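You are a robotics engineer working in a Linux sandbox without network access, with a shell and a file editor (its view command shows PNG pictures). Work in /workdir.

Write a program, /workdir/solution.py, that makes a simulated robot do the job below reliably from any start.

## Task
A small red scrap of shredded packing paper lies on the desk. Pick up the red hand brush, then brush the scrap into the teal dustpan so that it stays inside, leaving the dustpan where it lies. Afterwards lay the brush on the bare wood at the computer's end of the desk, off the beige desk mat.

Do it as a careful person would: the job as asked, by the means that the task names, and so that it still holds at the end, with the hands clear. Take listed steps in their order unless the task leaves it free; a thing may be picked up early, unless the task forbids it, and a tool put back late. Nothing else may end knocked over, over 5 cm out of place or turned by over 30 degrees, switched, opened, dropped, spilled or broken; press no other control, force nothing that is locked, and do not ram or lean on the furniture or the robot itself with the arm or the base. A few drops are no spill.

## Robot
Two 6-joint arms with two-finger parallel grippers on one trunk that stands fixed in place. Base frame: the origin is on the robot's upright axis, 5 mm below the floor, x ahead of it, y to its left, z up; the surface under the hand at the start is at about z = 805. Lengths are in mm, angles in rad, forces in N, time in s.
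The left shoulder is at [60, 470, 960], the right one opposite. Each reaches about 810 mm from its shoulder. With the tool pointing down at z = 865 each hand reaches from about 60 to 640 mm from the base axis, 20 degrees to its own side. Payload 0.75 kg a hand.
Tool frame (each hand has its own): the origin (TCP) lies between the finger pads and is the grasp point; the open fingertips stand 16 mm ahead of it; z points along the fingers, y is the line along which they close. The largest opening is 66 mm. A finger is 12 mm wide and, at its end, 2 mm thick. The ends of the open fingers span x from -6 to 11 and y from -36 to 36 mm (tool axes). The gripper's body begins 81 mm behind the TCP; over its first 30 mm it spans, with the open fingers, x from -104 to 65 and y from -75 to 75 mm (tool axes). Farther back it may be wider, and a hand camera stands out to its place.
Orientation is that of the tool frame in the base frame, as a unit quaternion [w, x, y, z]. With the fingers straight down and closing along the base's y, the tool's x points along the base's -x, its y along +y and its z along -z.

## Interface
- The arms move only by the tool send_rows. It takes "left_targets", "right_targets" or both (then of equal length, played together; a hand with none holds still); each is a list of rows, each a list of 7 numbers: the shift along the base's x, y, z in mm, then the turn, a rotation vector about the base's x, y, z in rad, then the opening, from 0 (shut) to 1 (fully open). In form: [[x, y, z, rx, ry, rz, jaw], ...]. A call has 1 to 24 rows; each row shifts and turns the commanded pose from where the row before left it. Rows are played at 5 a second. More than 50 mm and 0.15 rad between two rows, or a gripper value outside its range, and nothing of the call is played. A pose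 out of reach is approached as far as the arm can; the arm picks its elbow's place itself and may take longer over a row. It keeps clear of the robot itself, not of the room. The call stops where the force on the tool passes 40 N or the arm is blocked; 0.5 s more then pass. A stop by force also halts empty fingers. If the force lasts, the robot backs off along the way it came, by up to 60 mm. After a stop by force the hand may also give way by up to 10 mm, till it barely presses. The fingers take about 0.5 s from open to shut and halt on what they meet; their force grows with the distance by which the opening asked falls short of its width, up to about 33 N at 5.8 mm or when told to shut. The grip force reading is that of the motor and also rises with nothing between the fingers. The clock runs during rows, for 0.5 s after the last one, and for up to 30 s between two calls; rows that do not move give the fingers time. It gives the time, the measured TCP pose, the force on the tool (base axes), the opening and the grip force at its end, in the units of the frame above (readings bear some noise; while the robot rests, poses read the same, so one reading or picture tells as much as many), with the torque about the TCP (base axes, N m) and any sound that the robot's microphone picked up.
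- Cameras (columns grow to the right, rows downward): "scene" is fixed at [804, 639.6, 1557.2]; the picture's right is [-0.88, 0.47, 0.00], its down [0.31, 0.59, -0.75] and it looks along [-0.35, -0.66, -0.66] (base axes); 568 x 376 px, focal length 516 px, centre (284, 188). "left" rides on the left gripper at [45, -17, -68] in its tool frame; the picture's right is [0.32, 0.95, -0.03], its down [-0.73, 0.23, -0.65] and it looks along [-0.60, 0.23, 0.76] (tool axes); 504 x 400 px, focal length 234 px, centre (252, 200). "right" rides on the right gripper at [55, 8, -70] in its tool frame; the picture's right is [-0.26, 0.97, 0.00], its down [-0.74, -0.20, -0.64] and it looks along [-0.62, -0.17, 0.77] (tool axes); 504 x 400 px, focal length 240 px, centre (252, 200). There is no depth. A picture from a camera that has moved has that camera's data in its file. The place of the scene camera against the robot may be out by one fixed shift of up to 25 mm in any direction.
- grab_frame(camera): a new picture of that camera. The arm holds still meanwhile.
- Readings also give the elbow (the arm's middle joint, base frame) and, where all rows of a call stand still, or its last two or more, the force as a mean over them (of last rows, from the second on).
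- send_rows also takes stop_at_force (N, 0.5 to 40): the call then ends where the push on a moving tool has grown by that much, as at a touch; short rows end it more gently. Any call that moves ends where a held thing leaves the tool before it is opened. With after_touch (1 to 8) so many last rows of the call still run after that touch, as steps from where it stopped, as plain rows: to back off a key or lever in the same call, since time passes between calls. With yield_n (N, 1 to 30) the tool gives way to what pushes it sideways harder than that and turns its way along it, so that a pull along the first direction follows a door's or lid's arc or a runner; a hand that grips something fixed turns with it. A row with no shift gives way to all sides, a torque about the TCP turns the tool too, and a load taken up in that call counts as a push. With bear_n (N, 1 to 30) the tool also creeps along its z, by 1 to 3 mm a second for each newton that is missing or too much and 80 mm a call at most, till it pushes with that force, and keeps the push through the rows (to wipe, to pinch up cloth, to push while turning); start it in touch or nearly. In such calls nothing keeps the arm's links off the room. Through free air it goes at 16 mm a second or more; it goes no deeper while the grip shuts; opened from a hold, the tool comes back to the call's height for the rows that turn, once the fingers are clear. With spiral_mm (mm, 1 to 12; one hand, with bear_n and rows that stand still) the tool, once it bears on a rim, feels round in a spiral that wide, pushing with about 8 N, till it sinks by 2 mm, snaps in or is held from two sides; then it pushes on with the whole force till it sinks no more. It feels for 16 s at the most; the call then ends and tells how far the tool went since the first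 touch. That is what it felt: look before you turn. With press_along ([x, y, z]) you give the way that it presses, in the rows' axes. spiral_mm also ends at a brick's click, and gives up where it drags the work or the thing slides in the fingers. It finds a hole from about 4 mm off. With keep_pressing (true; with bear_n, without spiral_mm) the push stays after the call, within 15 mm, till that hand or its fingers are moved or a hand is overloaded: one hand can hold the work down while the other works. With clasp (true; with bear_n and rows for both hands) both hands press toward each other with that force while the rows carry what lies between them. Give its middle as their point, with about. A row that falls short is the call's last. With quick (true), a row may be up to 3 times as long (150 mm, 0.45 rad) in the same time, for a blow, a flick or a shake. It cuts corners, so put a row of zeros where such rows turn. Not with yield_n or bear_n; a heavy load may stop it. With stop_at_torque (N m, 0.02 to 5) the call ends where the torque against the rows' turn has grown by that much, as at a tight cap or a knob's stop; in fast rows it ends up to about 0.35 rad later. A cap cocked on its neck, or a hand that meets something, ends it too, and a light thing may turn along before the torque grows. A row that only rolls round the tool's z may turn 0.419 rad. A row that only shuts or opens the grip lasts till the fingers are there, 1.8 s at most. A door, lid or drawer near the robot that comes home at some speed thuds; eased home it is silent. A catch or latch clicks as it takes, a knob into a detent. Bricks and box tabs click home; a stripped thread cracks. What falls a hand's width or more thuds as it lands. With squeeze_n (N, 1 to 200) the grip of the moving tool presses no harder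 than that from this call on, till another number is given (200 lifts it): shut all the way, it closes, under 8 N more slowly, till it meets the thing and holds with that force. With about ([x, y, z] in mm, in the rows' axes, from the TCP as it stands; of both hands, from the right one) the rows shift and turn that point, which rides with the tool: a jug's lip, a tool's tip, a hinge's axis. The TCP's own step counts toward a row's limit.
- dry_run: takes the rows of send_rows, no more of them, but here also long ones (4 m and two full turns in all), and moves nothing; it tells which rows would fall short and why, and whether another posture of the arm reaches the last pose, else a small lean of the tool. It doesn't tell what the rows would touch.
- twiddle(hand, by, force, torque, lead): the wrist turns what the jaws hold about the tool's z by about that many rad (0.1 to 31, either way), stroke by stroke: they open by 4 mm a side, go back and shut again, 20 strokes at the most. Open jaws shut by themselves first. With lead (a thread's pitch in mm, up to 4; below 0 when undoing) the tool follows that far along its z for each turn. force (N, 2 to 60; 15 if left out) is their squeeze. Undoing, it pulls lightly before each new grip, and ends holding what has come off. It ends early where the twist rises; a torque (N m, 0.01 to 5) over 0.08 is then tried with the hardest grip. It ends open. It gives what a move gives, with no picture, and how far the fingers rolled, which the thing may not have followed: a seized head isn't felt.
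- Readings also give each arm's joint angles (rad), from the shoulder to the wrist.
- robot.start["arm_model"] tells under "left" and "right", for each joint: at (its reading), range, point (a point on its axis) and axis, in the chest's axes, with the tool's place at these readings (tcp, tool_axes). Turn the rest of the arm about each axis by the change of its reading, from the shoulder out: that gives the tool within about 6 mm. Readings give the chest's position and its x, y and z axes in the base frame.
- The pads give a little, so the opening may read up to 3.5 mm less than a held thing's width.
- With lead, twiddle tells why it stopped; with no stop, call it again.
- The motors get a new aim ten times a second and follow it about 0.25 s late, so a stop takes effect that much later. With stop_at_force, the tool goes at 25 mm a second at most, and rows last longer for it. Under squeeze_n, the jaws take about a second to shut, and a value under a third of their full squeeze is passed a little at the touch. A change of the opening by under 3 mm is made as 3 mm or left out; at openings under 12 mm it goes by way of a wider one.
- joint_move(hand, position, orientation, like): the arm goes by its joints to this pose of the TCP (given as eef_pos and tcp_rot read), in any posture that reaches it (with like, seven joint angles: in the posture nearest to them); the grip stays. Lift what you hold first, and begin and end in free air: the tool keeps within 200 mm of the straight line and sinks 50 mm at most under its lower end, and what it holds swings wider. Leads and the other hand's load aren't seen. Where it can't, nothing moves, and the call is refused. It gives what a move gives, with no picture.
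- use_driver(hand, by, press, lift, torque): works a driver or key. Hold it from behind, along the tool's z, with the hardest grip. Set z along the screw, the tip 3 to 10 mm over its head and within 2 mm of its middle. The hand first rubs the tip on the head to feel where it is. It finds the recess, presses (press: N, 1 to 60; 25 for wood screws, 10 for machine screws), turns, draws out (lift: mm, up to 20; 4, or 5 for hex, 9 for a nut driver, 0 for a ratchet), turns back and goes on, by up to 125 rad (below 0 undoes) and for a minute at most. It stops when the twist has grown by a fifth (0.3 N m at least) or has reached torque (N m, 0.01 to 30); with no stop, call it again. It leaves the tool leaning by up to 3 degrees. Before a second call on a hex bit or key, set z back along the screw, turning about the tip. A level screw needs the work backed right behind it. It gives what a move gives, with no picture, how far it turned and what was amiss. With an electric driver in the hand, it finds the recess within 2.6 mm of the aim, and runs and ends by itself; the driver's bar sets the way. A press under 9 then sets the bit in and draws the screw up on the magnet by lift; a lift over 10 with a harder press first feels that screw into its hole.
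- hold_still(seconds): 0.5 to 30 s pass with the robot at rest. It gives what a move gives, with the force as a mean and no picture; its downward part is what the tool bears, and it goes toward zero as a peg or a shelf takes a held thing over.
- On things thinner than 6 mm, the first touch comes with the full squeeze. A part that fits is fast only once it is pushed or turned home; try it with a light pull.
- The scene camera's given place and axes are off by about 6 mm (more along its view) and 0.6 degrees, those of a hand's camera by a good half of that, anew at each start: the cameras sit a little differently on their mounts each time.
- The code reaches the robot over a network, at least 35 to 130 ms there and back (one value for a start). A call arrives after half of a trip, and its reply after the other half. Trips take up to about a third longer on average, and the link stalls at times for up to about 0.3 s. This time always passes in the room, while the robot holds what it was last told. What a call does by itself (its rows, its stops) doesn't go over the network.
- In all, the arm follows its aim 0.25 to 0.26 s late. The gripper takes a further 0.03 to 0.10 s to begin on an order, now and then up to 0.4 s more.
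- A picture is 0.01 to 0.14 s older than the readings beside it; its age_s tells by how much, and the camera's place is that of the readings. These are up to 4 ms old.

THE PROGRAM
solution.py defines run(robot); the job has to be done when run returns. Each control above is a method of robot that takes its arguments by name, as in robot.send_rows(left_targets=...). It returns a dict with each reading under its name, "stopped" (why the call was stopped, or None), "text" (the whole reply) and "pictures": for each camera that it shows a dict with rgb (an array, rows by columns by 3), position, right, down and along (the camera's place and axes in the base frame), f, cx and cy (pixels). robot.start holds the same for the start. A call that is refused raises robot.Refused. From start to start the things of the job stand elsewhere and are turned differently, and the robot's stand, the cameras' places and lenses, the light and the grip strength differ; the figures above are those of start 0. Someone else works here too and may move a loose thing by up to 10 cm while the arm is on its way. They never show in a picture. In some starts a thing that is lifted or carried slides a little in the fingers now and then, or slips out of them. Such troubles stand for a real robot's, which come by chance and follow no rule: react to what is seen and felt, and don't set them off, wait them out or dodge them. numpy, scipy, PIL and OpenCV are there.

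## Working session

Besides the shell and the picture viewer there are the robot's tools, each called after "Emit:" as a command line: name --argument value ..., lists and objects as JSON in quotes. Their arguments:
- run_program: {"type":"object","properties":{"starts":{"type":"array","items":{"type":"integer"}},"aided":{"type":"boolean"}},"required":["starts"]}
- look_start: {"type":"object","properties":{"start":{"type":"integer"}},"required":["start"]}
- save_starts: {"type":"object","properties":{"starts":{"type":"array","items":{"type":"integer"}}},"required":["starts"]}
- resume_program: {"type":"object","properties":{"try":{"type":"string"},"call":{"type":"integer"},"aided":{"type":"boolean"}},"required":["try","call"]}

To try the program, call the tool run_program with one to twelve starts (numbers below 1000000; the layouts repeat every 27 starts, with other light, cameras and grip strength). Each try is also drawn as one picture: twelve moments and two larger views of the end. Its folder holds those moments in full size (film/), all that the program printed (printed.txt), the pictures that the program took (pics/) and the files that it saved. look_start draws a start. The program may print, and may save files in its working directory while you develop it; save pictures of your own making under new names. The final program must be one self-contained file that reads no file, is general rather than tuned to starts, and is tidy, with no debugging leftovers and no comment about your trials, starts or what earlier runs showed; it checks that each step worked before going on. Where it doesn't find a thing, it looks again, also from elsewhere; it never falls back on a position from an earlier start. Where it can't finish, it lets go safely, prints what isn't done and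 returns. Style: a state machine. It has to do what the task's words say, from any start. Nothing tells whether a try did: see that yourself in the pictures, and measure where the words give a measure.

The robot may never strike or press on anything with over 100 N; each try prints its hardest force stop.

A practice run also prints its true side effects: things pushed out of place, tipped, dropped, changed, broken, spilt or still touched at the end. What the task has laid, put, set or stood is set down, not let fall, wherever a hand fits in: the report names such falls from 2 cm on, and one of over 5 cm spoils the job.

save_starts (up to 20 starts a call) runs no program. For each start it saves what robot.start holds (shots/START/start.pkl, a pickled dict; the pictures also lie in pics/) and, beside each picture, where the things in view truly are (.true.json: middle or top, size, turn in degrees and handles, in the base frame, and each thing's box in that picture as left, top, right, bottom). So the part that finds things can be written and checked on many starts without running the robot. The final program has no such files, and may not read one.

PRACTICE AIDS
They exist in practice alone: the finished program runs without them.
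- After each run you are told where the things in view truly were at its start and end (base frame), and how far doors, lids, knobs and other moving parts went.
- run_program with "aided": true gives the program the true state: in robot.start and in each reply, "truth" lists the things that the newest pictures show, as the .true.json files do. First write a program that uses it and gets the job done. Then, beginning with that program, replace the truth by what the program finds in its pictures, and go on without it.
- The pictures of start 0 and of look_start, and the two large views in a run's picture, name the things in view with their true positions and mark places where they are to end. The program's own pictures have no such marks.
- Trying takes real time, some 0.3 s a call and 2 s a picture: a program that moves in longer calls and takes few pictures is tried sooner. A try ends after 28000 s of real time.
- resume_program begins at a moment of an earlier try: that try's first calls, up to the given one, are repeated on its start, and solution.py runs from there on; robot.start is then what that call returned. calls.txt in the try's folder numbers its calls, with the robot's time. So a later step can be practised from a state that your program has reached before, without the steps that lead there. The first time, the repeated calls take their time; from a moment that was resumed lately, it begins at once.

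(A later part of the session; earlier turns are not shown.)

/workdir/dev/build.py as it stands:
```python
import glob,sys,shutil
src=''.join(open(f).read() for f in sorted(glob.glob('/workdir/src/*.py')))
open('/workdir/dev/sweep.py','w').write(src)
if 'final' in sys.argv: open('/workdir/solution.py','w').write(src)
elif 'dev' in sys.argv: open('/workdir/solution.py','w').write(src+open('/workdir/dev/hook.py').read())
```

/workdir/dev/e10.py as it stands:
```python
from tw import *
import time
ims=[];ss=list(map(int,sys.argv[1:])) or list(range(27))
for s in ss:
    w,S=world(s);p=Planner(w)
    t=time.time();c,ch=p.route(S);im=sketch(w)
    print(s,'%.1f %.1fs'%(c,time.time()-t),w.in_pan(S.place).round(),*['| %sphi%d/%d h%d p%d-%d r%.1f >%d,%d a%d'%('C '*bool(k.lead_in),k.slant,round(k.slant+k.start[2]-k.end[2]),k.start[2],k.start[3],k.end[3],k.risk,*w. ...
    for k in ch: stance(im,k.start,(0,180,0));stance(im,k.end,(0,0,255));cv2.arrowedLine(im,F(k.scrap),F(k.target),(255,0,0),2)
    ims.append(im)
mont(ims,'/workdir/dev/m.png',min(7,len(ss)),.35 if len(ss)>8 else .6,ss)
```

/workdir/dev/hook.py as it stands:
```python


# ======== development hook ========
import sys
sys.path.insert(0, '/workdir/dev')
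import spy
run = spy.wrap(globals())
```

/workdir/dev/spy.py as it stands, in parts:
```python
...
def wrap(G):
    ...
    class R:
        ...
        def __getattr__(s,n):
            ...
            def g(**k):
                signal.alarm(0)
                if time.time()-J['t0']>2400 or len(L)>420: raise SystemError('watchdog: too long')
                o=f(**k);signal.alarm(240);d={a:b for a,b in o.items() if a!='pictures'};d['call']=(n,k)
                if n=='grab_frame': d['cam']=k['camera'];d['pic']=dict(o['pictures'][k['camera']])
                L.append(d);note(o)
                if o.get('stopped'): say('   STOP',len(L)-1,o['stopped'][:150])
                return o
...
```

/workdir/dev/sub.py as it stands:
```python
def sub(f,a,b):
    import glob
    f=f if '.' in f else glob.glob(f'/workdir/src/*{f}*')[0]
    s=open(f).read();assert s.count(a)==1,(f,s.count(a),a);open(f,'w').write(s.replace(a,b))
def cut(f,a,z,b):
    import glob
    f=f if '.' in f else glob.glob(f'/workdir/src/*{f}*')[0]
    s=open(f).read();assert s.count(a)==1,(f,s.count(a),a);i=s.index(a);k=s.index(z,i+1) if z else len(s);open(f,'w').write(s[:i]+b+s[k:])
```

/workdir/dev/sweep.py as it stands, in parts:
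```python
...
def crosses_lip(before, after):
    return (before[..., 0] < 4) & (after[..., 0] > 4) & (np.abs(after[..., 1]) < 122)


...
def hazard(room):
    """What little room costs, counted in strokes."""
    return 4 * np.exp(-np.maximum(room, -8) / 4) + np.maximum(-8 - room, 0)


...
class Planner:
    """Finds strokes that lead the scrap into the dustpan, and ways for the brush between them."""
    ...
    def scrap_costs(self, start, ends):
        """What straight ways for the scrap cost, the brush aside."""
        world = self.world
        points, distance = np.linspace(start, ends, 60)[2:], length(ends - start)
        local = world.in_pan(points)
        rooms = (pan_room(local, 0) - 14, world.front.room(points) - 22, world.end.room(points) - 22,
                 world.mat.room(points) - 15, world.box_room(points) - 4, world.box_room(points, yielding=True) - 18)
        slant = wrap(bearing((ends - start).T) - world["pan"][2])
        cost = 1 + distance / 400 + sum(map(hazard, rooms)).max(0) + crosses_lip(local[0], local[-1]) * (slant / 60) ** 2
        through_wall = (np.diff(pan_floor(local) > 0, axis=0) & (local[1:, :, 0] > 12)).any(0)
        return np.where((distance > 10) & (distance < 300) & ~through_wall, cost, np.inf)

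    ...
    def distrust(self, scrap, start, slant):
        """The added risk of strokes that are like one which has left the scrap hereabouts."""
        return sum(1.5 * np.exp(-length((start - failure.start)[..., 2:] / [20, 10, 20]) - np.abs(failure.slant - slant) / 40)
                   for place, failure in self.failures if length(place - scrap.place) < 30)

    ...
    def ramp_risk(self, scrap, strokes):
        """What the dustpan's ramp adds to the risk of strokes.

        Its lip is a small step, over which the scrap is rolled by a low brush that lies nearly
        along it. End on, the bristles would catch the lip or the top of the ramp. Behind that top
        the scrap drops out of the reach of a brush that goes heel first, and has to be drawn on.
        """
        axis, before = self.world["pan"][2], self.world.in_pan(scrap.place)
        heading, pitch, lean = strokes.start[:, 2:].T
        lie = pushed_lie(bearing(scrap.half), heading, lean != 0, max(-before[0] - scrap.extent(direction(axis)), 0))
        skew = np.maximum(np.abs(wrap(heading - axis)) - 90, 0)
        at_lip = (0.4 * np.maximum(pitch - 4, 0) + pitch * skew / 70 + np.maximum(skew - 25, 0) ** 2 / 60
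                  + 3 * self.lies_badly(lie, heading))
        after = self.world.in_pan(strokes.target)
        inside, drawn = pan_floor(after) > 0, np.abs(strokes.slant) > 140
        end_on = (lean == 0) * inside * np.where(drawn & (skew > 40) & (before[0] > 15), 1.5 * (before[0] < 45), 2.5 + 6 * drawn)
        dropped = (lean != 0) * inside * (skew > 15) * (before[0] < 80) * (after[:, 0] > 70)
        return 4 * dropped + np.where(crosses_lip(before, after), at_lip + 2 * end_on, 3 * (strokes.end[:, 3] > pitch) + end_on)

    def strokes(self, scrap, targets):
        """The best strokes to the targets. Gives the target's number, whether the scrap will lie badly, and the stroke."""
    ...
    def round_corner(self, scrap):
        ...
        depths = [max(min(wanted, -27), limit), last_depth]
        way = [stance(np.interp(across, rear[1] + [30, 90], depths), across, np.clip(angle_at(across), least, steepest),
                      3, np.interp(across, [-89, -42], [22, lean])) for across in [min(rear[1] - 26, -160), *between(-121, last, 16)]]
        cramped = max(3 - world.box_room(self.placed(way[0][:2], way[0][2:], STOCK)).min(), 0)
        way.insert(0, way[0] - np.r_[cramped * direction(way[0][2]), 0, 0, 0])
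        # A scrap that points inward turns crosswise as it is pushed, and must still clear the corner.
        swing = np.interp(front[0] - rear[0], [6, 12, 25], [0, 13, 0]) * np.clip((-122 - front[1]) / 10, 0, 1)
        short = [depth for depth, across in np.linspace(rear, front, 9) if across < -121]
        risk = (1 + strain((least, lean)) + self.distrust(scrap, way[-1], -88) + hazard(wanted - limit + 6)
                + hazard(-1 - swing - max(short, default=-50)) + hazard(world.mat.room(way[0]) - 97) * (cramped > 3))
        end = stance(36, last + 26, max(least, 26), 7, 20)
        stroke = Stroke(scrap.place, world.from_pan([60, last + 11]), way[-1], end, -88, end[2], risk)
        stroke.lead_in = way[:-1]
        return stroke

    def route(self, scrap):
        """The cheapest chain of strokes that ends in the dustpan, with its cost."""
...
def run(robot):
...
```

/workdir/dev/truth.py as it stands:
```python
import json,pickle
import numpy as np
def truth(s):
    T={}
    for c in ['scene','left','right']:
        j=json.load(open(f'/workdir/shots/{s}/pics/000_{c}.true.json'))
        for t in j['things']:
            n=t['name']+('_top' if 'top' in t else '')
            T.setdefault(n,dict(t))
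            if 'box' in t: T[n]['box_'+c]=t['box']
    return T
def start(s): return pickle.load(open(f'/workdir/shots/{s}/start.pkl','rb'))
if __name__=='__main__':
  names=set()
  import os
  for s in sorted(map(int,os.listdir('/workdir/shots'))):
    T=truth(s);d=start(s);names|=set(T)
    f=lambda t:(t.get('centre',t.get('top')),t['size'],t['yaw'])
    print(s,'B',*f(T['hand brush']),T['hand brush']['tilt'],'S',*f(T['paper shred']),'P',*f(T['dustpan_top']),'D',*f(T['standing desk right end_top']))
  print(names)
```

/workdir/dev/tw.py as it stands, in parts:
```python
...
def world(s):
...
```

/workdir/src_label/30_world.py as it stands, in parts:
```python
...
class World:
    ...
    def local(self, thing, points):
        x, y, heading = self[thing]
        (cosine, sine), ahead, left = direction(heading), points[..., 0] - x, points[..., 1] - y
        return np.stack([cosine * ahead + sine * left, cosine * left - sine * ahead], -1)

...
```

```bash
cd /workdir/dev; cat > ed.py <<'E'
from sub import *
sub('plan','''self.distrust(scrap, way[-1], -88) + hazard(wanted - limit + 6)
''','''self.distrust(scrap, way[-1], -88) + hazard(wanted - limit + 6) + max(-33 - wanted, 0) / 10
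''')
sub('plan','''        cost = 1 + distance / 400 + sum(map(hazard, rooms)).max(0) + crosses_lip(local[0], local[-1]) * (slant / 60) ** 2
''','''        entry = crosses_lip(local[0], local[-1]) * ((slant / 60) ** 2 + 3 * world.faces_away * (local[-1, :, 0] > 70))
        cost = 1 + distance / 400 + sum(map(hazard, rooms)).max(0) + entry
''')
sub('plan','''return 4 * dropped + np.where(crosses_lip(before, after), at_lip + 2 * end_on, 3 * (strokes.end[:, 3] > pitch) + end_on)''',
'''return np.where(crosses_lip(before, after), at_lip + 2 * end_on + dropped, 3 * (strokes.end[:, 3] > pitch) + end_on + 4 * dropped)''')
E
python ed.py; python build.py dev; python e10.py 2 16 19 24 11 12 22 0 7; cat > e60.py <<'E'
from tw import *
import cProfile,pstats
w,S=world(12);p=Planner(w)
cProfile.run('p.route(S)','/tmp/p');pstats.Stats('/tmp/p').sort_stats('cumtime').print_stats(12)
E
python e60.py | tail -18 | cut -c1-130
```

```text
2 11.5 4.8s [376. -89.] | phi100/100 h-64 p4-4 r1.7 >255,-178 a37 | phi0/0 h-4 p12-12 r0.9 >-15,-160 a86 | C phi-88/-94 h-71 p3-7 r1.1 >60,-31 a116 | phi180/180 h-21 p30-30 r1.5 >115,-45 a69
16 11.2 4.5s [ 346. -239.] | phi8/8 h-49 p12-12 r0.7 >255,-160 a40 | phi8/8 h-8 p12-12 r1.1 >-15,-160 a82 | C phi-88/-94 h-70 p3-7 r1.2 >60,-31 a116 | phi180/180 h-28 p22-22 r1.6 >98,-45 a61
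19 14.5 4.2s [347. -47.] | phi100/100 h-80 p2-2 r2.5 >255,-84 a101 | phi88/88 h0 p10-10 r0.9 >255,-178 a101 | phi0/0 h-5 p12-12 r0.9 >-15,-160 a86 | C phi-88/-94 h-72 p3-7 r1.1 >60,-31 a116 | phi-88/-88 h-94 p14-14 r1.4 >84,-24 a88
24 9.5 3.8s [ 306. -140.] | phi88/88 h-53 p4-4 r0.0 >255,-178 a60 | phi0/0 h-5 p12-12 r0.9 >-15,-160 a86 | C phi-88/-96 h-74 p3-7 r1.1 >60,-31 a116 | phi180/180 h-30 p30-30 r1.0 >98,-45 a61
11 7.9 11.1s [ 158. -154.] | phi180/180 h-83 p22-22 r1.6 >-48,-160 a91 | phi88/88 h-76 p10-10 r0.7 >-75,66 a91 | phi-88/-88 h-21 p4-4 r0.1 >84,-8 a63
12 6.3 13.2s [  38. -186.] | phi88/88 h-4 p10-10 r0.5 >-48,-160 a75 | phi88/88 h-70 p2-2 r0.4 >-75,45 a75 | phi-88/-88 h-15 p4-4 r0.2 >84,-24 a64
22 7.5 10.8s [ 107. -160.] | phi180/180 h-83 p22-22 r1.4 >-48,-146 a84 | phi88/88 h-76 p2-2 r0.4 >-48,45 a84 | phi-88/-88 h-17 p4-4 r0.1 >84,-24 a60
0 5.1 1.8s [-117.  156.] | phi15/15 h-88 p12-12 r1.2 >-75,-24 a178 | phi88/88 h-85 p4-4 r0.5 >115,-24 a178
7 3.6 8.0s [-82.  55.] | phi0/0 h-74 p12-12 r0.4 >-75,-8 a6 | phi88/88 h-83 p4-4 r0.3 >115,-24 a6
   Ordered by: cumulative time
   List reduced from 178 to 12 due to restriction <12>

   ncalls  tottime  percall  cumtime  percall filename:lineno(function)
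        1    0.000    0.000   13.313   13.313 {built-in method builtins.exec}
        1    0.005    0.005   13.313   13.313 <string>:1(<module>)
        1    0.018    0.018   13.307   13.307 /workdir/dev/sweep.py:1011(route)
     5215    0.162    0.000   12.836    0.002 /workdir/dev/sweep.py:945(strokes)
       86    0.432    0.005   11.958    0.139 /workdir/dev/sweep.py:854(risk)
       86    1.818    0.021    7.379    0.086 /workdir/dev/sweep.py:833(hand_risks)
     3074    3.369    0.001    3.369    0.001 {method 'reduce' of 'numpy.ufunc' objects}
      635    0.770    0.001    1.500    0.002 /workdir/dev/sweep.py:506(box_room)
      258    0.855    0.003    1.405    0.005 /workdir/dev/sweep.py:828(placed)
     4159    1.288    0.000    1.288    0.000 /workdir/dev/sweep.py:394(room)
```

```bash
cd /workdir; sed -i "s/>2400 or/>1500 or/" dev/spy.py; python dev/build.py dev
```

```text
(no output)
```

Emit:
run_program --starts '[542,543,553,556,559,563,564,565,590,592]' --aided true

```text
start 542: the program ran to its end; ended at 269 s after 137 calls; force stops 0; side effects: none; picture: runs/069_start542/film.png
truly, at the start (base frame, mm): hand brush middle [471.0, 200.0, 837.0], turned -90.0 degrees; paper shred middle [333.0, -1.0, 796.0], turned 36.0 degrees; dustpan top [574.0, -95.0, 800.0], turned -1.0 degrees; standing desk right end top [559.0, -61.0, 795.0], turned -90.0 degrees; wrist rest middle [509.0, 594.0, 807.0], turned -88.0 degrees; desk keyboard control key middle [607.0, 728.0, 824.0], slid to -0.0 (shut 0.0, open 4.0); desk keyboard system key middle [608.0, 704.0, 824.0], slid to -0.0 (shut 0.0, open 4.0); desk keyboard alt key middle [609.0, 680.0, 824.0], slid to -0.0 (shut 0.0, open 4.0); desk mat middle [569.0,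 599.0, 796.0], turned -90.0 degrees; desk keyboard shift key middle [626.0, 719.0, 824.0], slid to -0.0 (shut 0.0, open 4.0); desk keyboard z key middle [627.0, 688.0, 824.0], slid to -0.0 (shut 0.0, open 4.0); desk keyboard space key middle [610.0, 609.0, 824.0], slid to -0.0 (shut 0.0, open 4.0); desk keyboard x key middle [628.0, 669.0, 824.0], slid to -0.0 (shut 0.0, open 4.0); desk keyboard c key middle [628.0, 650.0, 824.0], slid to -0.0 (shut 0.0, open 4.0); desk up button middle [292.0, -104.0, 732.0], slid to -0.0 (shut 0.0, open 2.0); desk down button middle [291.0, -133.0, 732.0], slid to -0.0 (shut 0.0, open 2.0)
truly, at the end (base frame, mm): hand brush middle [541.0, 89.0, 835.0], turned 1.0 degrees; paper shred middle [585.0, -62.0, 802.0], turned 76.0 degrees; dustpan top [572.0, -101.0, 801.0], turned -1.0 degrees; standing desk right end top [559.0, -61.0, 796.0], turned -90.0 degrees; dustpan middle [534.0, -101.0, 828.0], turned -1.0 degrees; mouse middle [623.0, 320.0, 819.0], turned -102.0 degrees; mini radio tuning dial middle [860.0, 133.0, 1007.0], turned to 0.0 degrees (shut 0.0, open 270.0); mini radio power button middle [868.0, 122.0, 973.0], slid to -0.0 (shut 0.0, open 2.0); toadstool figure middle [896.0, 156.0, 1095.0], turned -70.0 degrees; keycap box middle [902.0, -47.0, 850.0], turned -91.0 degrees; mini radio middle [901.0, 156.0, 992.0], turned -90.0 degrees; monitor power button middle [849.0, 237.0, 1007.0], slid to -0.0 (shut 0.0, open 2.0); computer glass door middle [552.0, -450.0, 920.0], turned to 0.0 degrees (shut 0.0, open 100.0)
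truly, parts that move: desk keyboard control key slides from 0 (shut) to 4 (open) mm: -0 at the start, -0 to -0 on the way, -0 at the end; desk keyboard system key slides from 0 (shut) to 4 (open) mm: -0 at the start, -0 to -0 on the way, -0 at the end; desk keyboard alt key slides from 0 (shut) to 4 (open) mm: -0 at the start, -0 to -0 on the way, -0 at the end; desk keyboard shift key slides from 0 (shut) to 4 (open) mm: -0 at the start, -0 to -0 on the way, -0 at the end; desk keyboard z key slides from 0 (shut) to 4 (open) mm: -0 at the start, -0 to -0 on the way, -0 at the end; desk keyboard space key slides from 0 (shut) to 4 (open) mm: -0 at the start, -0 to -0 on the way, -0 at the end; desk keyboard x key slides from 0 (shut) to 4 (open) mm: -0 at the start, -0 to -0 on the way, -0 at the end; desk keyboard c key slides from 0 (shut) to 4 (open) mm: -0 at the start, -0 to -0 on the way, -0 at the end
strokes 2 troubles 0 t 269.0 wall 889 cpu 45
   -> S[120 -39]  TRUE S[121 -40 a77 t90] dpan[-2 -7 0] berr[1 0 z1 y-0.3] gap 88/110

start 543: the program ran to its end; ended at 203 s after 114 calls; force stops 0; side effects: none; picture: runs/069_start543/film.png
truly, at the start (base frame, mm): hand brush middle [458.0, 174.0, 845.0], turned -91.0 degrees; paper shred middle [339.0, -84.0, 804.0], turned -8.0 degrees; dustpan top [609.0, -170.0, 808.0], turned -5.0 degrees; standing desk right end top [543.0, -88.0, 803.0], turned -91.0 degrees; desk standing height button middle [273.0, -215.0, 740.0], slid to -0.0 (shut 0.0, open 2.0); desk sitting height button middle [274.0, -186.0, 740.0], slid to -0.0 (shut 0.0, open 2.0); desk down button middle [274.0, -157.0, 740.0], slid to -0.0 (shut 0.0, open 2.0); desk up button middle [275.0, -128.0, 740.0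], slid to -0.0 (shut 0.0, open 2.0); computer glass door middle [531.0, -477.0, 928.0], turned to 0.0 degrees (shut 0.0, open 100.0); dustpan middle [571.0, -167.0, 835.0], turned -5.0 degrees; mouse middle [612.0, 292.0, 826.0], turned -103.0 degrees
truly, at the end (base frame, mm): hand brush middle [532.0, 37.0, 843.0], turned -1.0 degrees; paper shred middle [685.0, -162.0, 809.0], turned -57.0 degrees; dustpan top [633.0, -185.0, 809.0], turned -13.0 degrees; standing desk right end top [543.0, -88.0, 804.0], turned -91.0 degrees; dustpan middle [596.0, -177.0, 835.0], turned -13.0 degrees; mini radio tuning dial middle [847.0, 102.0, 1014.0], turned to 0.0 degrees (shut 0.0, open 270.0); mouse middle [612.0, 292.0, 826.0], turned -103.0 degrees; keycap box middle [878.0, -78.0, 858.0], turned -94.0 degrees; computer glass door middle [531.0, -477.0, 928.0], turned to 0.0 degrees (shut 0.0, open 100.0); mini radio middle [887.0, 125.0, 999.0], turned -91.0 degrees; toadstool figure middle [882.0, 125.0, 1103.0], turned -71.0 degrees
truly, parts that move: desk standing height button slides from 0 (shut) to 2 (open) mm: -0 at the start, -0 to -0 on the way, -0 at the end; desk sitting height button slides from 0 (shut) to 2 (open) mm: -0 at the start, -0 to -0 on the way, -0 at the end; desk down button slides from 0 (shut) to 2 (open) mm: -0 at the start, -0 to -0 on the way, -0 at the end; desk up button slides from 0 (shut) to 2 (open) mm: -0 at the start, -0 to -0 on the way, -0 at the end; computer glass door turns from 0 (shut) to 100 (open) degrees: 0 at the start, 0 to 0 on the way, 0 at the end; desk keyboard enter key slides from 0 (shut) to 4 (open) mm: -0 at the start, -0 to -0 on the way, -0 at the end; desk keyboard backslash key slides from 0 (shut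) to 4 (open) mm: -0 at the start, -0 to -0 on the way, -0 at the end; desk keyboard backspace key slides from 0 (shut) to 4 (open) mm: -0 at the start, -0 to -0 on the way, -0 at the end
strokes 2 troubles 0 t 202.5 wall 714 cpu 37
   -> S[89 -35]  TRUE S[88 -35 a136 t0] dpan[25 -10 -8] berr[-2 -2 z-1 y-0.9] gap 5/4

start 553: the program ran to its end; ended at 384 s after 180 calls; force stops 0; side effects: hand brush is still touched; picture: runs/069_start553/film.png
truly, at the start (base frame, mm): hand brush middle [449.0, 126.0, 832.0], turned -95.0 degrees; paper shred middle [325.0, -43.0, 792.0], turned -66.0 degrees; dustpan top [543.0, -228.0, 795.0], turned -10.0 degrees; standing desk right end top [517.0, -142.0, 790.0], turned -95.0 degrees; desk down button middle [245.0, -193.0, 727.0], slid to -0.0 (shut 0.0, open 2.0); desk up button middle [247.0, -164.0, 727.0], slid to -0.0 (shut 0.0, open 2.0); desk sitting height button middle [243.0, -222.0, 727.0], slid to -0.0 (shut 0.0, open 2.0); desk standing height button middle [240.0, -251.0, 727.0], slid to -0.0 (shut 0.0, open 2.0); dustpan middle [506.0, -221.0, 822.0], turned -10.0 degrees; computer glass door middle [481.0, -529.0, 916.0], turned to 0.0 degrees (shut 0.0, open 100.0); mouse middle [610.0, 233.0, 813.0], turned -107.0 degrees
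truly, at the end (base frame, mm): hand brush middle [490.0, 109.0, 839.0], turned -60.0 degrees; paper shred middle [690.0, -203.0, 793.0], turned 111.0 degrees; dustpan top [524.0, -248.0, 796.0], turned -9.0 degrees; standing desk right end top [517.0, -142.0, 791.0], turned -95.0 degrees; mouse middle [610.0, 233.0, 814.0], turned -107.0 degrees; dustpan middle [486.0, -243.0, 823.0], turned -9.0 degrees; keycap box middle [850.0, -153.0, 845.0], turned -94.0 degrees; mini radio tuning dial middle [833.0, 29.0, 1002.0], turned to 0.0 degrees (shut 0.0, open 270.0); mini radio power button middle [840.0, 17.0, 968.0], slid to -0.0 (shut 0.0, open 2.0); desk mat middle [577.0, 516.0, 793.0], turned -95.0 degrees; computer glass door middle [481.0, -529.0, 916.0], turned to 0.0 degrees (shut 0.0, open 100.0); mini radio middle [874.0, 49.0, 987.0], turned -95.0 degrees; spare keyboard middle [825.0, 184.0, 881.0], turned -95.0 degrees; toadstool figure middle [869.0, 50.0, 1091.0], turned -75.0 degrees; monitor power button middle [829.0, 133.0, 1003.0], slid to -0.0 (shut 0.0, open 2.0)
truly, parts that move: desk down button slides from 0 (shut) to 2 (open) mm: -0 at the start, -0 to -0 on the way, -0 at the end; desk up button slides from 0 (shut) to 2 (open) mm: -0 at the start, -0 to -0 on the way, -0 at the end; desk sitting height button slides from 0 (shut) to 2 (open) mm: -0 at the start, -0 to -0 on the way, -0 at the end; desk standing height button slides from 0 (shut) to 2 (open) mm: -0 at the start, -0 to -0 on the way, -0 at the end; computer glass door turns from 0 (shut) to 100 (open) degrees: 0 at the start, 0 to 0 on the way, 0 at the end; desk keyboard second control key slides from 0 (shut) to 4 (open) mm: -0 at the start, -0 to -0 on the way, -0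 at the end; desk keyboard second shift key slides from 0 (shut) to 4 (open) mm: -0 at the start, -0 to -0 on the way, -0 at the end; desk keyboard enter key slides from 0 (shut) to 4 (open) mm: -0 at the start, -0 to -0 on the way, -0 at the end
strokes 2 troubles 0 t 383.7 wall 1545 cpu 85
)
    ~~~~~~~~~^^^^^^^^^^^^^^^^^^^^^^^^^^^^^^^^^^^^^^^^^^^^^^^^^^^^^^^^^^^^^^^^^^^^^^^^^^
  File "solution.py"

start 556: the program ran to its end; ended at 298 s after 163 calls; force stops 0; side effects: none; picture: runs/069_start556/film.png
truly, at the start (base frame, mm): hand brush middle [416.0, 133.0, 847.0], turned -93.0 degrees; paper shred middle [329.0, 21.0, 807.0], turned 57.0 degrees; dustpan top [541.0, -218.0, 811.0], turned 0.0 degrees; standing desk right end top [493.0, -132.0, 806.0], turned -93.0 degrees; dustpan middle [503.0, -218.0, 837.0], turned 0.0 degrees; computer glass door middle [469.0, -520.0, 931.0], turned to 0.0 degrees (shut 0.0, open 100.0); mouse middle [573.0, 246.0, 829.0], turned -105.0 degrees
truly, at the end (base frame, mm): hand brush middle [487.0, -13.0, 845.0], turned -3.0 degrees; paper shred middle [611.0, -209.0, 812.0], turned 97.0 degrees; dustpan top [564.0, -229.0, 811.0], turned -4.0 degrees; standing desk right end top [493.0, -132.0, 806.0], turned -93.0 degrees; dustpan middle [526.0, -226.0, 838.0], turned -4.0 degrees; mini radio tuning dial middle [802.0, 49.0, 1017.0], turned to 0.0 degrees (shut 0.0, open 270.0); mini radio power button middle [810.0, 38.0, 983.0], slid to -0.0 (shut 0.0, open 2.0); keycap box middle [830.0, -138.0, 860.0], turned -85.0 degrees; mouse middle [573.0, 246.0, 829.0], turned -105.0 degrees; mini radio middle [843.0, 71.0, 1002.0], turned -93.0 degrees; computer glass door middle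 [469.0, -520.0, 931.0], turned to 0.0 degrees (shut 0.0, open 100.0); toadstool figure middle [838.0, 71.0, 1105.0], turned -73.0 degrees; monitor power button middle [796.0, 154.0, 1018.0], slid to -0.0 (shut 0.0, open 2.0)
truly, parts that move: computer glass door turns from 0 (shut) to 100 (open) degrees: 0 at the start, 0 to 0 on the way, 0 at the end; monitor power button slides from 0 (shut) to 2 (open) mm: -0 at the start, -0 to -0 on the way, -0 at the end; mini radio tuning dial turns from 0 (shut) to 270 (open) degrees: 0 at the start, 0 to 0 on the way, 0 at the end; desk keyboard backspace key slides from 0 (shut) to 4 (open) mm: -0 at the start, -0 to -0 on the way, -0 at the end; desk keyboard second control key slides from 0 (shut) to 4 (open) mm: -0 at the start, -0 to -0 on the way, -0 at the end; desk keyboard menu key slides from 0 (shut) to 4 (open) mm: -0 at the start, -0 to -0 on the way, -0 at the end; desk keyboard second shift key slides from 0 (shut) to 4 (open) mm: -0 at the start, -0 to -0 on the way, -0 at the end; desk keyboard enter key slides from 0 (shut) to 4 (open) mm: -0 at the start, -0 to -0 on the way, -0 at the end
Trouble in uncover: the scrap is not in sight
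strokes 2 troubles 1 t 298.4 wall 1088 cpu 52
   -> S[87 -27]  TRUE S[88 -23 a101 t90] dpan[23 -8 -4] berr[1 -1 z0 y0.6] gap 35/40

start 559: the program ran to its end; ended at 280 s after 145 calls; force stops 0; side effects: none; picture: runs/069_start559/film.png
truly, at the start (base frame, mm): hand brush middle [418.0, 144.0, 839.0], turned -95.0 degrees; dustpan top [494.0, -204.0, 802.0], turned -2.0 degrees; dustpan middle [456.0, -203.0, 829.0], turned -2.0 degrees; computer glass door middle [447.0, -511.0, 922.0], turned to 0.0 degrees (shut 0.0, open 100.0); mouse middle [580.0, 251.0, 820.0], turned -107.0 degrees; mouse scroll wheel middle [607.0, 236.0, 827.0], turned to -0.0 degrees (shut 0.0, open 360.0)
truly, at the end (base frame, mm): 
truly, parts that move: computer glass door turns from 0 (shut) to 100 (open) degrees: 0 at the start, 0 to 0 on the way, 0 at the end; mouse scroll wheel turns from 0 (shut) to 360 (open) degrees: -0 at the start, -0 to -0 on the way, 0 at the end; monitor power button slides from 0 (shut) to 2 (open) mm: -0 at the start, -0 to -0 on the way, -0 at the end; mini radio tuning dial turns from 0 (shut) to 270 (open) degrees: 0 at the start, 0 to 0 on the way, 0 at the end; desk keyboard second alt key slides from 0 (shut) to 4 (open) mm: -0 at the start, -0 to -0 on the way, -0 at the end; desk keyboard second control key slides from 0 (shut) to 4 (open) mm: -0 at the start, -0 to -0 on the way, -0 at the end; desk keyboard menu key slides from 0 (shut) to 4 (open) mm: -0 at the start, -0 to -0 on the way, -0 at the end; desk keyboard function key slides from 0 (shut) to 4 (open) mm: -0 at the start, -0 to -0 on the way, -0 at the end
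strokes 4 troubles 0 t 279.4 wall 966 cpu 54
   -> S[102 -35]  TRUE S[248 -159 a76 t0] dpan[0 0 0] berr[-233 -1 z-13 y40.5]

start 563: the program ran to its end; ended at 483 s after 223 calls; force stops 2, the hardest at 40 N; side effects: hand brush is still touched; picture: runs/069_start563/film.png
truly, at the start (base frame, mm): hand brush middle [442.0, 166.0, 840.0], turned -93.0 degrees; paper shred middle [322.0, 22.0, 799.0], turned 75.0 degrees; dustpan top [546.0, -173.0, 803.0], turned -21.0 degrees; standing desk right end top [520.0, -98.0, 798.0], turned -93.0 degrees; desk up button middle [251.0, -130.0, 735.0], slid to -0.0 (shut 0.0, open 2.0); desk down button middle [249.0, -159.0, 735.0], slid to -0.0 (shut 0.0, open 2.0); desk sitting height button middle [248.0, -188.0, 735.0], slid to -0.0 (shut 0.0, open 2.0); desk standing height button middle [247.0, -217.0, 735.0], slid to -0.0 (shut 0.0, open 2.0); mouse middle [599.0, 280.0, 821.0], turned -105.0 degrees; dustpan middle [511.0, -160.0, 830.0], turned -21.0 degrees; desk keyboard second control key middle [597.0, 427.0, 827.0], slid to -0.0 (shut 0.0, open 4.0)
truly, at the end (base frame, mm): hand brush middle [589.0, -52.0, 918.0], turned -65.0 degrees; paper shred middle [692.0, -164.0, 802.0], turned 73.0 degrees; dustpan top [524.0, -194.0, 806.0], turned -18.0 degrees; standing desk right end top [520.0, -98.0, 801.0], turned -93.0 degrees; dustpan middle [487.0, -183.0, 833.0], turned -18.0 degrees; computer glass door middle [497.0, -487.0, 923.0], turned to 0.0 degrees (shut 0.0, open 100.0); mini radio tuning dial middle [829.0, 83.0, 1012.0], turned to 0.0 degrees (shut 0.0, open 270.0); monitor power button middle [822.0, 187.0, 1013.0], slid to -0.0 (shut 0.0, open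 2.0); mouse middle [600.0, 280.0, 824.0], turned -105.0 degrees; mini radio middle [870.0, 105.0, 997.0], turned -93.0 degrees; toadstool figure middle [865.0, 105.0, 1100.0], turned -73.0 degrees; spare keyboard middle [816.0, 238.0, 891.0], turned -93.0 degrees; keycap box middle [865.0, -122.0, 855.0], turned -92.0 degrees; computer middle [725.0, -519.0, 908.0], turned -93.0 degrees; elephant plush middle [794.0, -488.0, 1234.0]
truly, parts that move: desk up button slides from 0 (shut) to 2 (open) mm: -0 at the start, -0 to -0 on the way, -0 at the end; desk down button slides from 0 (shut) to 2 (open) mm: -0 at the start, -0 to -0 on the way, -0 at the end; desk sitting height button slides from 0 (shut) to 2 (open) mm: -0 at the start, -0 to -0 on the way, -0 at the end; desk standing height button slides from 0 (shut) to 2 (open) mm: -0 at the start, -0 to -0 on the way, -0 at the end; desk keyboard second control key slides from 0 (shut) to 4 (open) mm: -0 at the start, -0 to -0 on the way, -0 at the end; desk keyboard second shift key slides from 0 (shut) to 4 (open) mm: -0 at the start, -0 to -0 on the way, -0 at the end; desk keyboard enter key slides from 0 (shut) to 4 (open) mm: -0 at the start, -0 to -0 on the way, -0 at the end; monitor power button slides from 0 (shut) to 2 (open) mm: -0 at the start, -0 to -0 on the way, -0 at the end
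Trouble in push_in: stopped in row 5 (left hand): the force on the tool passed its limit at 40 N (the readings are from after the stop); the commanded pose is now the measured one
Trouble in approach: stopped in row 4 (left hand): the force on the tool passed its limit at 40 N (the readings are from after the stop); the commanded pose is now the measured one
strokes 4 troubles 2 t 482.9 wall 1503 cpu 115
crap([steep[:2] - 25 * direction(steep[2])] * 2 + [self.world.from_pan([170, 0])])
  File "solution.py", line

start 564: the program ran to its end; ended at 273 s after 146 calls; force stops 0; side effects: none; picture: runs/069_start564/film.png
truly, at the start (base frame, mm): hand brush middle [450.0, 258.0, 838.0], turned -88.0 degrees; paper shred middle [407.0, 94.0, 797.0], turned -122.0 degrees; dustpan top [575.0, -52.0, 801.0], turned -2.0 degrees; standing desk right end top [550.0, 2.0, 796.0], turned -88.0 degrees; desk down button middle [287.0, -83.0, 733.0], slid to -0.0 (shut 0.0, open 2.0); desk up button middle [285.0, -54.0, 733.0], slid to -0.0 (shut 0.0, open 2.0); desk sitting height button middle [288.0, -112.0, 733.0], slid to -0.0 (shut 0.0, open 2.0); desk standing height button middle [289.0, -141.0, 733.0], slid to -0.0 (shut 0.0, open 2.0); dustpan middle [537.0, -51.0, 827.0], turned -2.0 degrees; computer glass door middle [561.0, -388.0, 921.0], turned to 0.0 degrees (shut 0.0, open 100.0)
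truly, at the end (base frame, mm): hand brush middle [520.0, 134.0, 835.0], turned 3.0 degrees; paper shred middle [618.0, -4.0, 802.0], turned -101.0 degrees; dustpan top [584.0, -67.0, 802.0], turned -3.0 degrees; standing desk right end top [550.0, 2.0, 797.0], turned -88.0 degrees; dustpan middle [546.0, -65.0, 828.0], turned -3.0 degrees; computer glass door middle [561.0, -388.0, 921.0], turned to 0.0 degrees (shut 0.0, open 100.0); mouse middle [597.0, 385.0, 820.0], turned -100.0 degrees; keycap box middle [877.0, 20.0, 851.0], turned -75.0 degrees; mini radio tuning dial middle [843.0, 209.0, 1008.0], turned to 0.0 degrees (shut 0.0, open 270.0); mini radio power button middle [851.0, 199.0, 974.0], slid to -0.0 (shut 0.0, open 2.0)
truly, parts that move: desk down button slides from 0 (shut) to 2 (open) mm: -0 at the start, -0 to -0 on the way, -0 at the end; desk up button slides from 0 (shut) to 2 (open) mm: -0 at the start, -0 to -0 on the way, -0 at the end; desk sitting height button slides from 0 (shut) to 2 (open) mm: -0 at the start, -0 to -0 on the way, -0 at the end; desk standing height button slides from 0 (shut) to 2 (open) mm: -0 at the start, -0 to -0 on the way, -0 at the end; computer glass door turns from 0 (shut) to 100 (open) degrees: 0 at the start, 0 to 0 on the way, 0 at the end; monitor power button slides from 0 (shut) to 2 (open) mm: -0 at the start, -0 to -0 on the way, -0 at the end; mini radio tuning dial turns from 0 (shut) to 270 (open) degrees: 0 at the start, 0 to 0 on the way, 0 at the end; desk keyboard second shift key slides from 0 (shut) to 4 (open) mm: -0 at the start, -0 to -0 on the way, -0 at the end
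strokes 2 troubles 0 t 272.4 wall 945 cpu 44
   -> S[104 -65]  TRUE S[103 -65 a82 t180] dpan[9 -14 -1] berr[3 1 z2 y0.5] gap 62/62

start 565: the program ran to its end; ended at 207 s after 116 calls; force stops 0; side effects: none; picture: runs/069_start565/film.png
truly, at the start (base frame, mm): hand brush middle [417.0, 164.0, 847.0], turned -90.0 degrees; paper shred middle [323.0, -169.0, 807.0], turned -1.0 degrees; dustpan top [587.0, -173.0, 810.0], turned 0.0 degrees; standing desk right end top [506.0, -98.0, 805.0], turned -90.0 degrees; mouse middle [570.0, 283.0, 828.0], turned -102.0 degrees; computer glass door middle [498.0, -487.0, 930.0], turned to 0.0 degrees (shut 0.0, open 100.0); dustpan middle [549.0, -173.0, 837.0], turned 0.0 degrees; desk keyboard second control key middle [561.0, 430.0, 835.0], slid to -0.0 (shut 0.0, open 4.0); desk keyboard second shift key middle [580.0, 445.0, 835.0], slid to -0.0 (shut 0.0, open 4.0)
truly, at the end (base frame, mm): hand brush middle [496.0, 23.0, 845.0], turned -1.0 degrees; paper shred middle [643.0, -154.0, 811.0], turned -148.0 degrees; dustpan top [609.0, -186.0, 811.0], turned -3.0 degrees; standing desk right end top [506.0, -98.0, 806.0], turned -90.0 degrees; dustpan middle [571.0, -184.0, 838.0], turned -3.0 degrees; mini radio tuning dial middle [807.0, 96.0, 1017.0], turned to 0.0 degrees (shut 0.0, open 270.0); mini radio power button middle [815.0, 85.0, 983.0], slid to -0.0 (shut 0.0, open 2.0); mouse middle [570.0, 283.0, 829.0], turned -102.0 degrees; keycap box middle [848.0, -96.0, 860.0], turned -87.0 degrees; toadstool figure middle [842.0, 120.0, 1105.0], turned -70.0 degrees; computer glass door middle [498.0, -487.0, 930.0], turned to 0.0 degrees (shut 0.0, open 100.0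); mini radio middle [847.0, 120.0, 1002.0], turned -90.0 degrees; monitor power button middle [796.0, 200.0, 1017.0], slid to -0.0 (shut 0.0, open 2.0)
truly, parts that move: computer glass door turns from 0 (shut) to 100 (open) degrees: 0 at the start, 0 to 0 on the way, 0 at the end; desk keyboard second control key slides from 0 (shut) to 4 (open) mm: -0 at the start, -0 to -0 on the way, -0 at the end; desk keyboard second shift key slides from 0 (shut) to 4 (open) mm: -0 at the start, -0 to -0 on the way, -0 at the end; desk keyboard enter key slides from 0 (shut) to 4 (open) mm: -0 at the start, -0 to -0 on the way, -0 at the end; monitor power button slides from 0 (shut) to 2 (open) mm: -0 at the start, -0 to -0 on the way, -0 at the end; mini radio tuning dial turns from 0 (shut) to 270 (open) degrees: 0 at the start, 0 to 0 on the way, 0 at the end; desk keyboard quote key slides from 0 (shut) to 4 (open) mm: -0 at the start, -0 to -0 on the way, -0 at the end; desk keyboard open-bracket key slides from 0 (shut) to 4 (open) mm: -0 at the start, -0 to -0 on the way, -0 at the end
strokes 3 troubles 0 t 206.2 wall 699 cpu 36
   -> S[102 -35]  TRUE S[101 -34 a35 t0] dpan[22 -11 -3] berr[1 1 z0 y0.3] gap 11/15

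start 590: the program ran to its end; ended at 366 s after 168 calls; force stops 0; side effects: hand brush is still touched; picture: runs/069_start590/film.png
truly, at the start (base frame, mm): hand brush middle [442.0, 166.0, 840.0], turned -93.0 degrees; paper shred middle [322.0, 22.0, 799.0], turned 75.0 degrees; dustpan top [546.0, -173.0, 803.0], turned -21.0 degrees; standing desk right end top [520.0, -98.0, 798.0], turned -93.0 degrees; desk standing height button middle [247.0, -217.0, 735.0], slid to -0.0 (shut 0.0, open 2.0); dustpan middle [511.0, -160.0, 830.0], turned -21.0 degrees; mouse middle [599.0, 280.0, 821.0], turned -105.0 degrees; computer glass door middle [497.0, -487.0, 923.0], turned to 0.0 degrees (shut 0.0, open 100.0)
truly, at the end (base frame, mm): hand brush middle [680.0, 24.0, 836.0], turned -69.0 degrees; paper shred middle [748.0, -107.0, 799.0], turned -66.0 degrees; dustpan top [530.0, -182.0, 803.0], turned -21.0 degrees; standing desk right end top [520.0, -98.0, 798.0], turned -93.0 degrees; mouse middle [599.0, 280.0, 821.0], turned -105.0 degrees; spare keyboard middle [816.0, 238.0, 888.0], turned -93.0 degrees; dustpan middle [495.0, -168.0, 830.0], turned -21.0 degrees; mini radio power button middle [836.0, 72.0, 975.0], slid to -0.0 (shut 0.0, open 2.0); monitor power button middle [822.0, 187.0, 1009.0], slid to -0.0 (shut 0.0, open 2.0); mini radio tuning dial middle [829.0, 83.0, 1009.0], turned to 0.0 degrees (shut 0.0, open 270.0); mini radio middle [870.0, 105.0, 994.0], turned -93.0 degrees; keycap box middle [860.0, -113.0, 852.0], turned -96.0 degrees; toadstool figure middle [865.0, 105.0, 1097.0], turned -73.0 degrees; computer glass door middle [497.0, -487.0, 923.0], turned to 0.0 degrees (shut 0.0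, open 100.0); desk mat middle [557.0, 561.0, 799.0], turned -93.0 degrees
truly, parts that move: desk standing height button slides from 0 (shut) to 2 (open) mm: -0 at the start, -0 to -0 on the way, -0 at the end; computer glass door turns from 0 (shut) to 100 (open) degrees: 0 at the start, 0 to 0 on the way, 0 at the end; desk keyboard enter key slides from 0 (shut) to 4 (open) mm: -0 at the start, -0 to -0 on the way, -0 at the end; desk keyboard backslash key slides from 0 (shut) to 4 (open) mm: -0 at the start, -0 to -0 on the way, -0 at the end; monitor power button slides from 0 (shut) to 2 (open) mm: -0 at the start, -0 to -0 on the way, -0 at the end; desk keyboard backspace key slides from 0 (shut) to 4 (open) mm: -0 at the start, -0 to -0 on the way, -0 at the end; mini radio tuning dial turns from 0 (shut) to 270 (open) degrees: 0 at the start, 0 to 0 on the way, 0 at the end; desk keyboard equals key slides from 0 (shut) to 4 (open) mm: -0 at the start, -0 to -0 on the way, -0 at the end
strokes 3 troubles 0 t 366.3 wall 1518 cpu 65
)
    ~~~~~~~~~^^^^^^^^^^^^^^^^^^^^^^^^^^^^^^^^^^^^^^^^^^^^^^^^^^^^^^^^^^^^^^^^^^^^^^^^^^
  File "solution.py"

start 592: the program ran to its end; ended at 345 s after 167 calls; force stops 0; side effects: none; picture: runs/069_start592/film.png
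truly, at the start (base frame, mm): hand brush middle [417.0, 163.0, 847.0], turned -90.0 degrees; paper shred middle [323.0, -169.0, 807.0], turned -1.0 degrees; dustpan top [587.0, -173.0, 810.0], turned 0.0 degrees; standing desk right end top [506.0, -98.0, 805.0], turned -90.0 degrees; desk down button middle [238.0, -170.0, 742.0], slid to -0.0 (shut 0.0, open 2.0); desk up button middle [238.0, -141.0, 742.0], slid to -0.0 (shut 0.0, open 2.0); desk sitting height button middle [238.0, -199.0, 742.0], slid to -0.0 (shut 0.0, open 2.0); desk standing height button middle [238.0, -228.0, 742.0], slid to -0.0 (shut 0.0, open 2.0); dustpan middle [549.0, -173.0, 837.0], turned 0.0 degrees; computer glass door middle [498.0, -487.0, 930.0], turned to 0.0 degrees (shut 0.0, open 100.0); mouse middle [570.0, 283.0, 828.0], turned -102.0 degrees
truly, at the end (base frame, mm): hand brush middle [492.0, 26.0, 845.0], turned 2.0 degrees; paper shred middle [756.0, -64.0, 808.0], turned -97.0 degrees; dustpan top [579.0, -167.0, 811.0], turned 2.0 degrees; standing desk right end top [506.0, -98.0, 806.0], turned -90.0 degrees; dustpan middle [541.0, -168.0, 838.0], turned 2.0 degrees; mini radio tuning dial middle [807.0, 96.0, 1017.0], turned to 0.0 degrees (shut 0.0, open 270.0); mini radio power button middle [815.0, 85.0, 983.0], slid to -0.0 (shut 0.0, open 2.0); keycap box middle [848.0, -96.0, 860.0], turned -88.0 degrees; mini radio middle [847.0, 120.0, 1002.0], turned -90.0 degrees; toadstool figure middle [842.0, 120.0, 1106.0], turned -70.0 degrees; monitor power button middle [796.0, 200.0, 1018.0], slid to -0.0 (shut 0.0, open 2.0); mouse middle [570.0, 283.0, 829.0], turned -102.0 degrees; computer glass door middle [498.0, -487.0, 930.0], turned to 0.0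 degrees (shut 0.0, open 100.0); spare keyboard middle [788.0, 250.0, 896.0], turned -90.0 degrees
truly, parts that move: desk down button slides from 0 (shut) to 2 (open) mm: -0 at the start, -0 to -0 on the way, -0 at the end; desk up button slides from 0 (shut) to 2 (open) mm: -0 at the start, -0 to -0 on the way, -0 at the end; desk sitting height button slides from 0 (shut) to 2 (open) mm: -0 at the start, -0 to -0 on the way, -0 at the end; desk standing height button slides from 0 (shut) to 2 (open) mm: -0 at the start, -0 to -0 on the way, -0 at the end; computer glass door turns from 0 (shut) to 100 (open) degrees: 0 at the start, 0 to 0 on the way, 0 at the end; desk keyboard menu key slides from 0 (shut) to 4 (open) mm: -0 at the start, -0 to -0 on the way, -0 at the end; monitor power button slides from 0 (shut) to 2 (open) mm: -0 at the start, -0 to -0 on the way, -0 at the end; desk keyboard function key slides from 0 (shut) to 4 (open) mm: -0 at the start, -0 to -0 on the way, -0 at the end
The scrap lies where the brush cannot safely get at it.
Not done: the scrap is not in the dustpan.
strokes 3 troubles 0 t 345.4 wall 1154 cpu 55
   -> S[-49 -97]  TRUE S[-47 -96 a81 t0] dpan[-8 5 2] berr[0 -1 z1 y0.0] gap 49/52
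```

```bash
cd /workdir; cat > dev/clog.sh <<'E'
# log from the first corner stroke on
grep -E '^   (->|TROUBLE|STOP| plan)|^UNCOVER|^PEEK|^LAY|^REGRIP|^TAKE|^EASE' /workdir/runs/$1/spy.txt | grep -B1 -A${2:-20} -m1 CORNER | sed 's/berr.*//; s/ dpan\[0 0 0\]//; s/^ *//; s/ TRUE S/T/; s/ [0-9.]*s |//; s/ t[0-9]*$//' | tr '\n' ' ' | sed 's/plan/\n plan/g' | cut -c1-260; echo
E
for s in 542 543 553 556 559 563 564 565 590 592; do echo "== $s $((s%27))"; sh dev/clog.sh 069_start$s 14; done
```

```text
== 542 2
-> S[-31 -168] T[-29 -169 a86 t0]  
 plan 6.7 CORNER phi-88/-94 h-70 p3-7 r2 ->[60 -31] +1 -> S? T[54 -31 a104 t90] dpan[-5 -10 1]  PEEK @78 -> S? T[54 -31 a104 t90] dpan[-5 -10 1]  UNCOVER @85 -> S[52 -31] T[54 -31 a104 t90] dpan[-5 -10 1]  
 plan 3.3 phi180/180 h-12 p30-30 r2 ->[115 -45] +0 -> S[120 -36] T[120 -40 a77 t90] dpan[-3 -8 1]  LAY_DOWN @115 -> S[120 -39] T[121 -40 a77 t90] dpan[-2 -7 0]  

== 543 3
-> S[-21 -161] T[-19 -161 a89 t0]  
 plan 6.7 CORNER phi-88/-93 h-72 p3-7 r2 ->[60 -31] +1 -> S[54 -34] T[52 -34 a138 t9] dpan[-6 -6 -1]  
 plan 5.5 phi180/180 h-25 p22-22 r3 ->[84 -45] +0 -> S? T[89 -34 a135 t0] dpan[25 -10 -7]  PEEK @88 -> S[89 -35] T[89 -33 a135 t0] dpan[25 -10 -7]  LAY_DOWN @92 -> S[89 -35] T[88 -35 a136 t0] dpan[25 -10 -8]  

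== 553 13
-> S[-30 -149] T[-30 -149 a83 t0]  
 plan 7.4 CORNER phi-88/-93 h-78 p3-7 r2 ->[60 -31] +1 -> S? T[-3 -61 a106 t171] dpan[2 1 0]  PEEK @77 -> S? T[-3 -61 a106 t171] dpan[2 1 0]  UNCOVER @77 -> S[-8 -93] T[-6 -94 a111 t180] dpan[2 1 0]  
 plan 7.8 CORNER phi-88/-93 h-78 p3-7 r3 ->[60 -31] +1 -> S[-13 -43] T[-11 -43 a25 t90] dpan[-3 -7 1]  
 plan 8.9 CORNER phi-88/-93 h-77 p3-7 r4 ->[60 -5] +1 -> S[-1 -54] T[-4 -52 a126 t172] dpan[-3 -7 1]  
 plan 9.2 CORNER phi-88/-93 h-77 p3-7 r4 ->[60 -22] +1 -> S? T[-24 -71 a120 t180] dpan[-20 -22 1]  PEEK @163 -> S? T[-24 -71 a120 t180] dpan[-20 -22 1]  UNCOVER @171 

== 556 16
-> S[-32 -165] T[-29 -166 a82 t0]  
 plan 7.4 CORNER phi-88/-94 h-69 p3-7 r2 ->[60 -31] +1 -> S? T[54 -25 a111 t90] dpan[-4 -7 0]  PEEK @74 -> S? T[54 -25 a111 t90] dpan[-4 -7 0]  UNCOVER @81 TROUBLE the scrap is not in sight T[54 -25 a111 t90] dpan[-4 -7 0]  -> S? T[54 -25 a111 t90] dpan[-4 -7 
 plan 3.9 phi180/180 h-29 p22-22 r1 ->[84 -45] +0 -> S? T[88 -25 a102 t90] dpan[17 -9 -4]  PEEK @138 -> S[86 -25] T[87 -25 a102 t90] dpan[17 -9 -4]  LAY_DOWN @141 -> S[87 -27] T[88 -23 a101 t90] dpan[23 -8 -4]  

== 559 19
-> S[-18 -167] T[248 -159 a76 t0]  
 plan 5.9 CORNER phi-88/-94 h-71 p3-7 r1 ->[60 -31] +1 -> S[51 -30] T[248 -159 a76 t0]  
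 plan 3.7 phi180/180 h-24 p22-22 r1 ->[84 -45] +0 -> S[98 -29] T[248 -159 a76 t0]  LAY_DOWN @122 -> S[102 -35] T[248 -159 a76 t0]  

== 563 23
-> S[-28 -151] T[-26 -153 a83 t0]  
 plan 10.7 CORNER phi-88/-88 h-81 p3-7 r6 ->[60 -49] +1 -> S? T[-9 -83 a76 t0] dpan[-2 0 0]  PEEK @72 -> S? T[-9 -83 a76 t0] dpan[-2 0 0]  UNCOVER @72 -> S[-21 -191] T[-21 -193 a63 t0] dpan[-2 0 0]  
 plan 23.9 phi-77/-77 h-20 p2-2 r10 ->[-32 -146] +2 -> S? T[33 -198 a63 t1] dpan[-2 0 0]  PEEK @96 -> S? T[30 -193 a64 t0] dpan[-2 0 0]  UNCOVER @103 -> S[252 -205] T[253 -204 a12 t0] dpan[-2 0 0]  
 plan 12.4 phi8/8 h-38 p12-12 r1 ->[-22 -160] +2 -> S[-23 -163] T[-22 -164 a72 t0] dpan[-2 0 0]  
 plan 10.8 CORNER phi-88/-88 h-82 p3-7 r6 ->[60 -46] +1 

== 564 24
-> S[-16 -165] T[-15 -166 a86 t0]  
 plan 5.8 CORNER phi-88/-96 h-73 p3-7 r1 ->[60 -31] +1 -> S? T[-8 -60 a140 t174] dpan[-4 -11 1]  PEEK @75 -> S? T[-8 -60 a140 t174] dpan[-4 -11 1]  UNCOVER @83 -> S[-2 -119] T[-8 -60 a140 t174] dpan[-4 -11 1]  
 plan 7.7 CORNER phi-88/-96 h-72 p3-7 r3 ->[60 -31] +1 -> S[63 -62] T[64 -62 a103 t180] dpan[-7 -17 1]  
 plan 3.8 phi180/180 h-6 p30-30 r1 ->[98 -66] +0 -> S[104 -61] T[104 -64 a82 t180] dpan[5 -14 0]  LAY_DOWN @123 -> S[104 -65] T[103 -65 a82 t180] dpan[9 -14 -1]  

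== 565 25
-> S[-11 -162] T[-10 -161 a91 t0]  
 plan 11.1 CORNER phi-88/-94 h-69 p3-7 r6 ->[60 -31] +1 -> S[58 -35] T[58 -32 a117 t0] dpan[-3 -11 1]  
 plan 3.9 phi180/180 h-19 p22-22 r2 ->[84 -45] +0 -> S[107 -30] T[100 -35 a31 t0] dpan[21 -11 -4]  LAY_DOWN @93 -> S[102 -35] T[101 -34 a35 t0] dpan[22 -11 -3]  

== 590 23
-> S[-26 -147] T[-24 -148 a82 t0]  
 plan 9.7 CORNER phi-88/-88 h-81 p3-7 r5 ->[60 -49] +1 -> S? T[-12 -83 a86 t0] dpan[-8 -4 1]  PEEK @76 -> S? T[-12 -83 a86 t0] dpan[-8 -4 1]  UNCOVER @76 -> S[-25 -188] T[-26 -187 a74 t0] dpan[-8 -4 1]  
 plan 19.0 phi-77/-77 h-23 p2-2 r8 ->[-32 -146] +2 -> S[-22 -154] T[-20 -152 a40 t90] dpan[-8 -4 1]  
 plan 10.4 CORNER phi-88/-88 h-83 p3-7 r5 ->[60 -42] +1 -> S? T[-7 -85 a133 t176] dpan[-13 -7 1]  PEEK @125 -> S? T[-7 -85 a133 t176] dpan[-13 -7 1]  UNCOVER @125 -> S[-12 -92] T[-9 -94 a135 t180] dpan[-13 -7 1]  
 plan 9.0 CORNER phi-88/-89 h-84 p3-7 r4 ->[60 -35] +1 

== 592 25
-> S[-8 -153] T[-7 -152 a91 t0]  
 plan 7.6 CORNER phi-88/-94 h-69 p3-7 r2 ->[60 -31] +1 -> S[-33 -120] T[-30 -117 a49 t0] dpan[-3 -10 1]  
 plan 23.7 CORNER phi-88/-94 h-68 p3-7 r19 ->[60 -31] +1 -> S[-46 -85] T[-45 -83 a43 t0] dpan[-9 1 7]  
 plan 32.0 phi-88/-88 h-74 p2-14 r23 ->[60 -66] +1 -> S[-53 -86] T[-50 -87 a59 t0] dpan[-9 2 5]  
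 plan 49.4 phi-88/-88 h-75 p2-14 r33 ->[60 -66] +1 -> S[-54 -91] T[-50 -92 a73 t0] dpan[-9 2 4]  
 plan 57.6 phi-88/-88 h-74 p2-14 r34 ->[60 -66] +1 -> S[-51 -93] T[-49 -94 a80 t0] dpan[-8 4 3]  
 plan 83.6 phi-88/-88 h-71 p2-14 r55 ->[115 -45] +0 LAY_DOWN @143 -> S[-49 -97] T[-47 -96 a81 t0] dpan[-8 5 2]  
```

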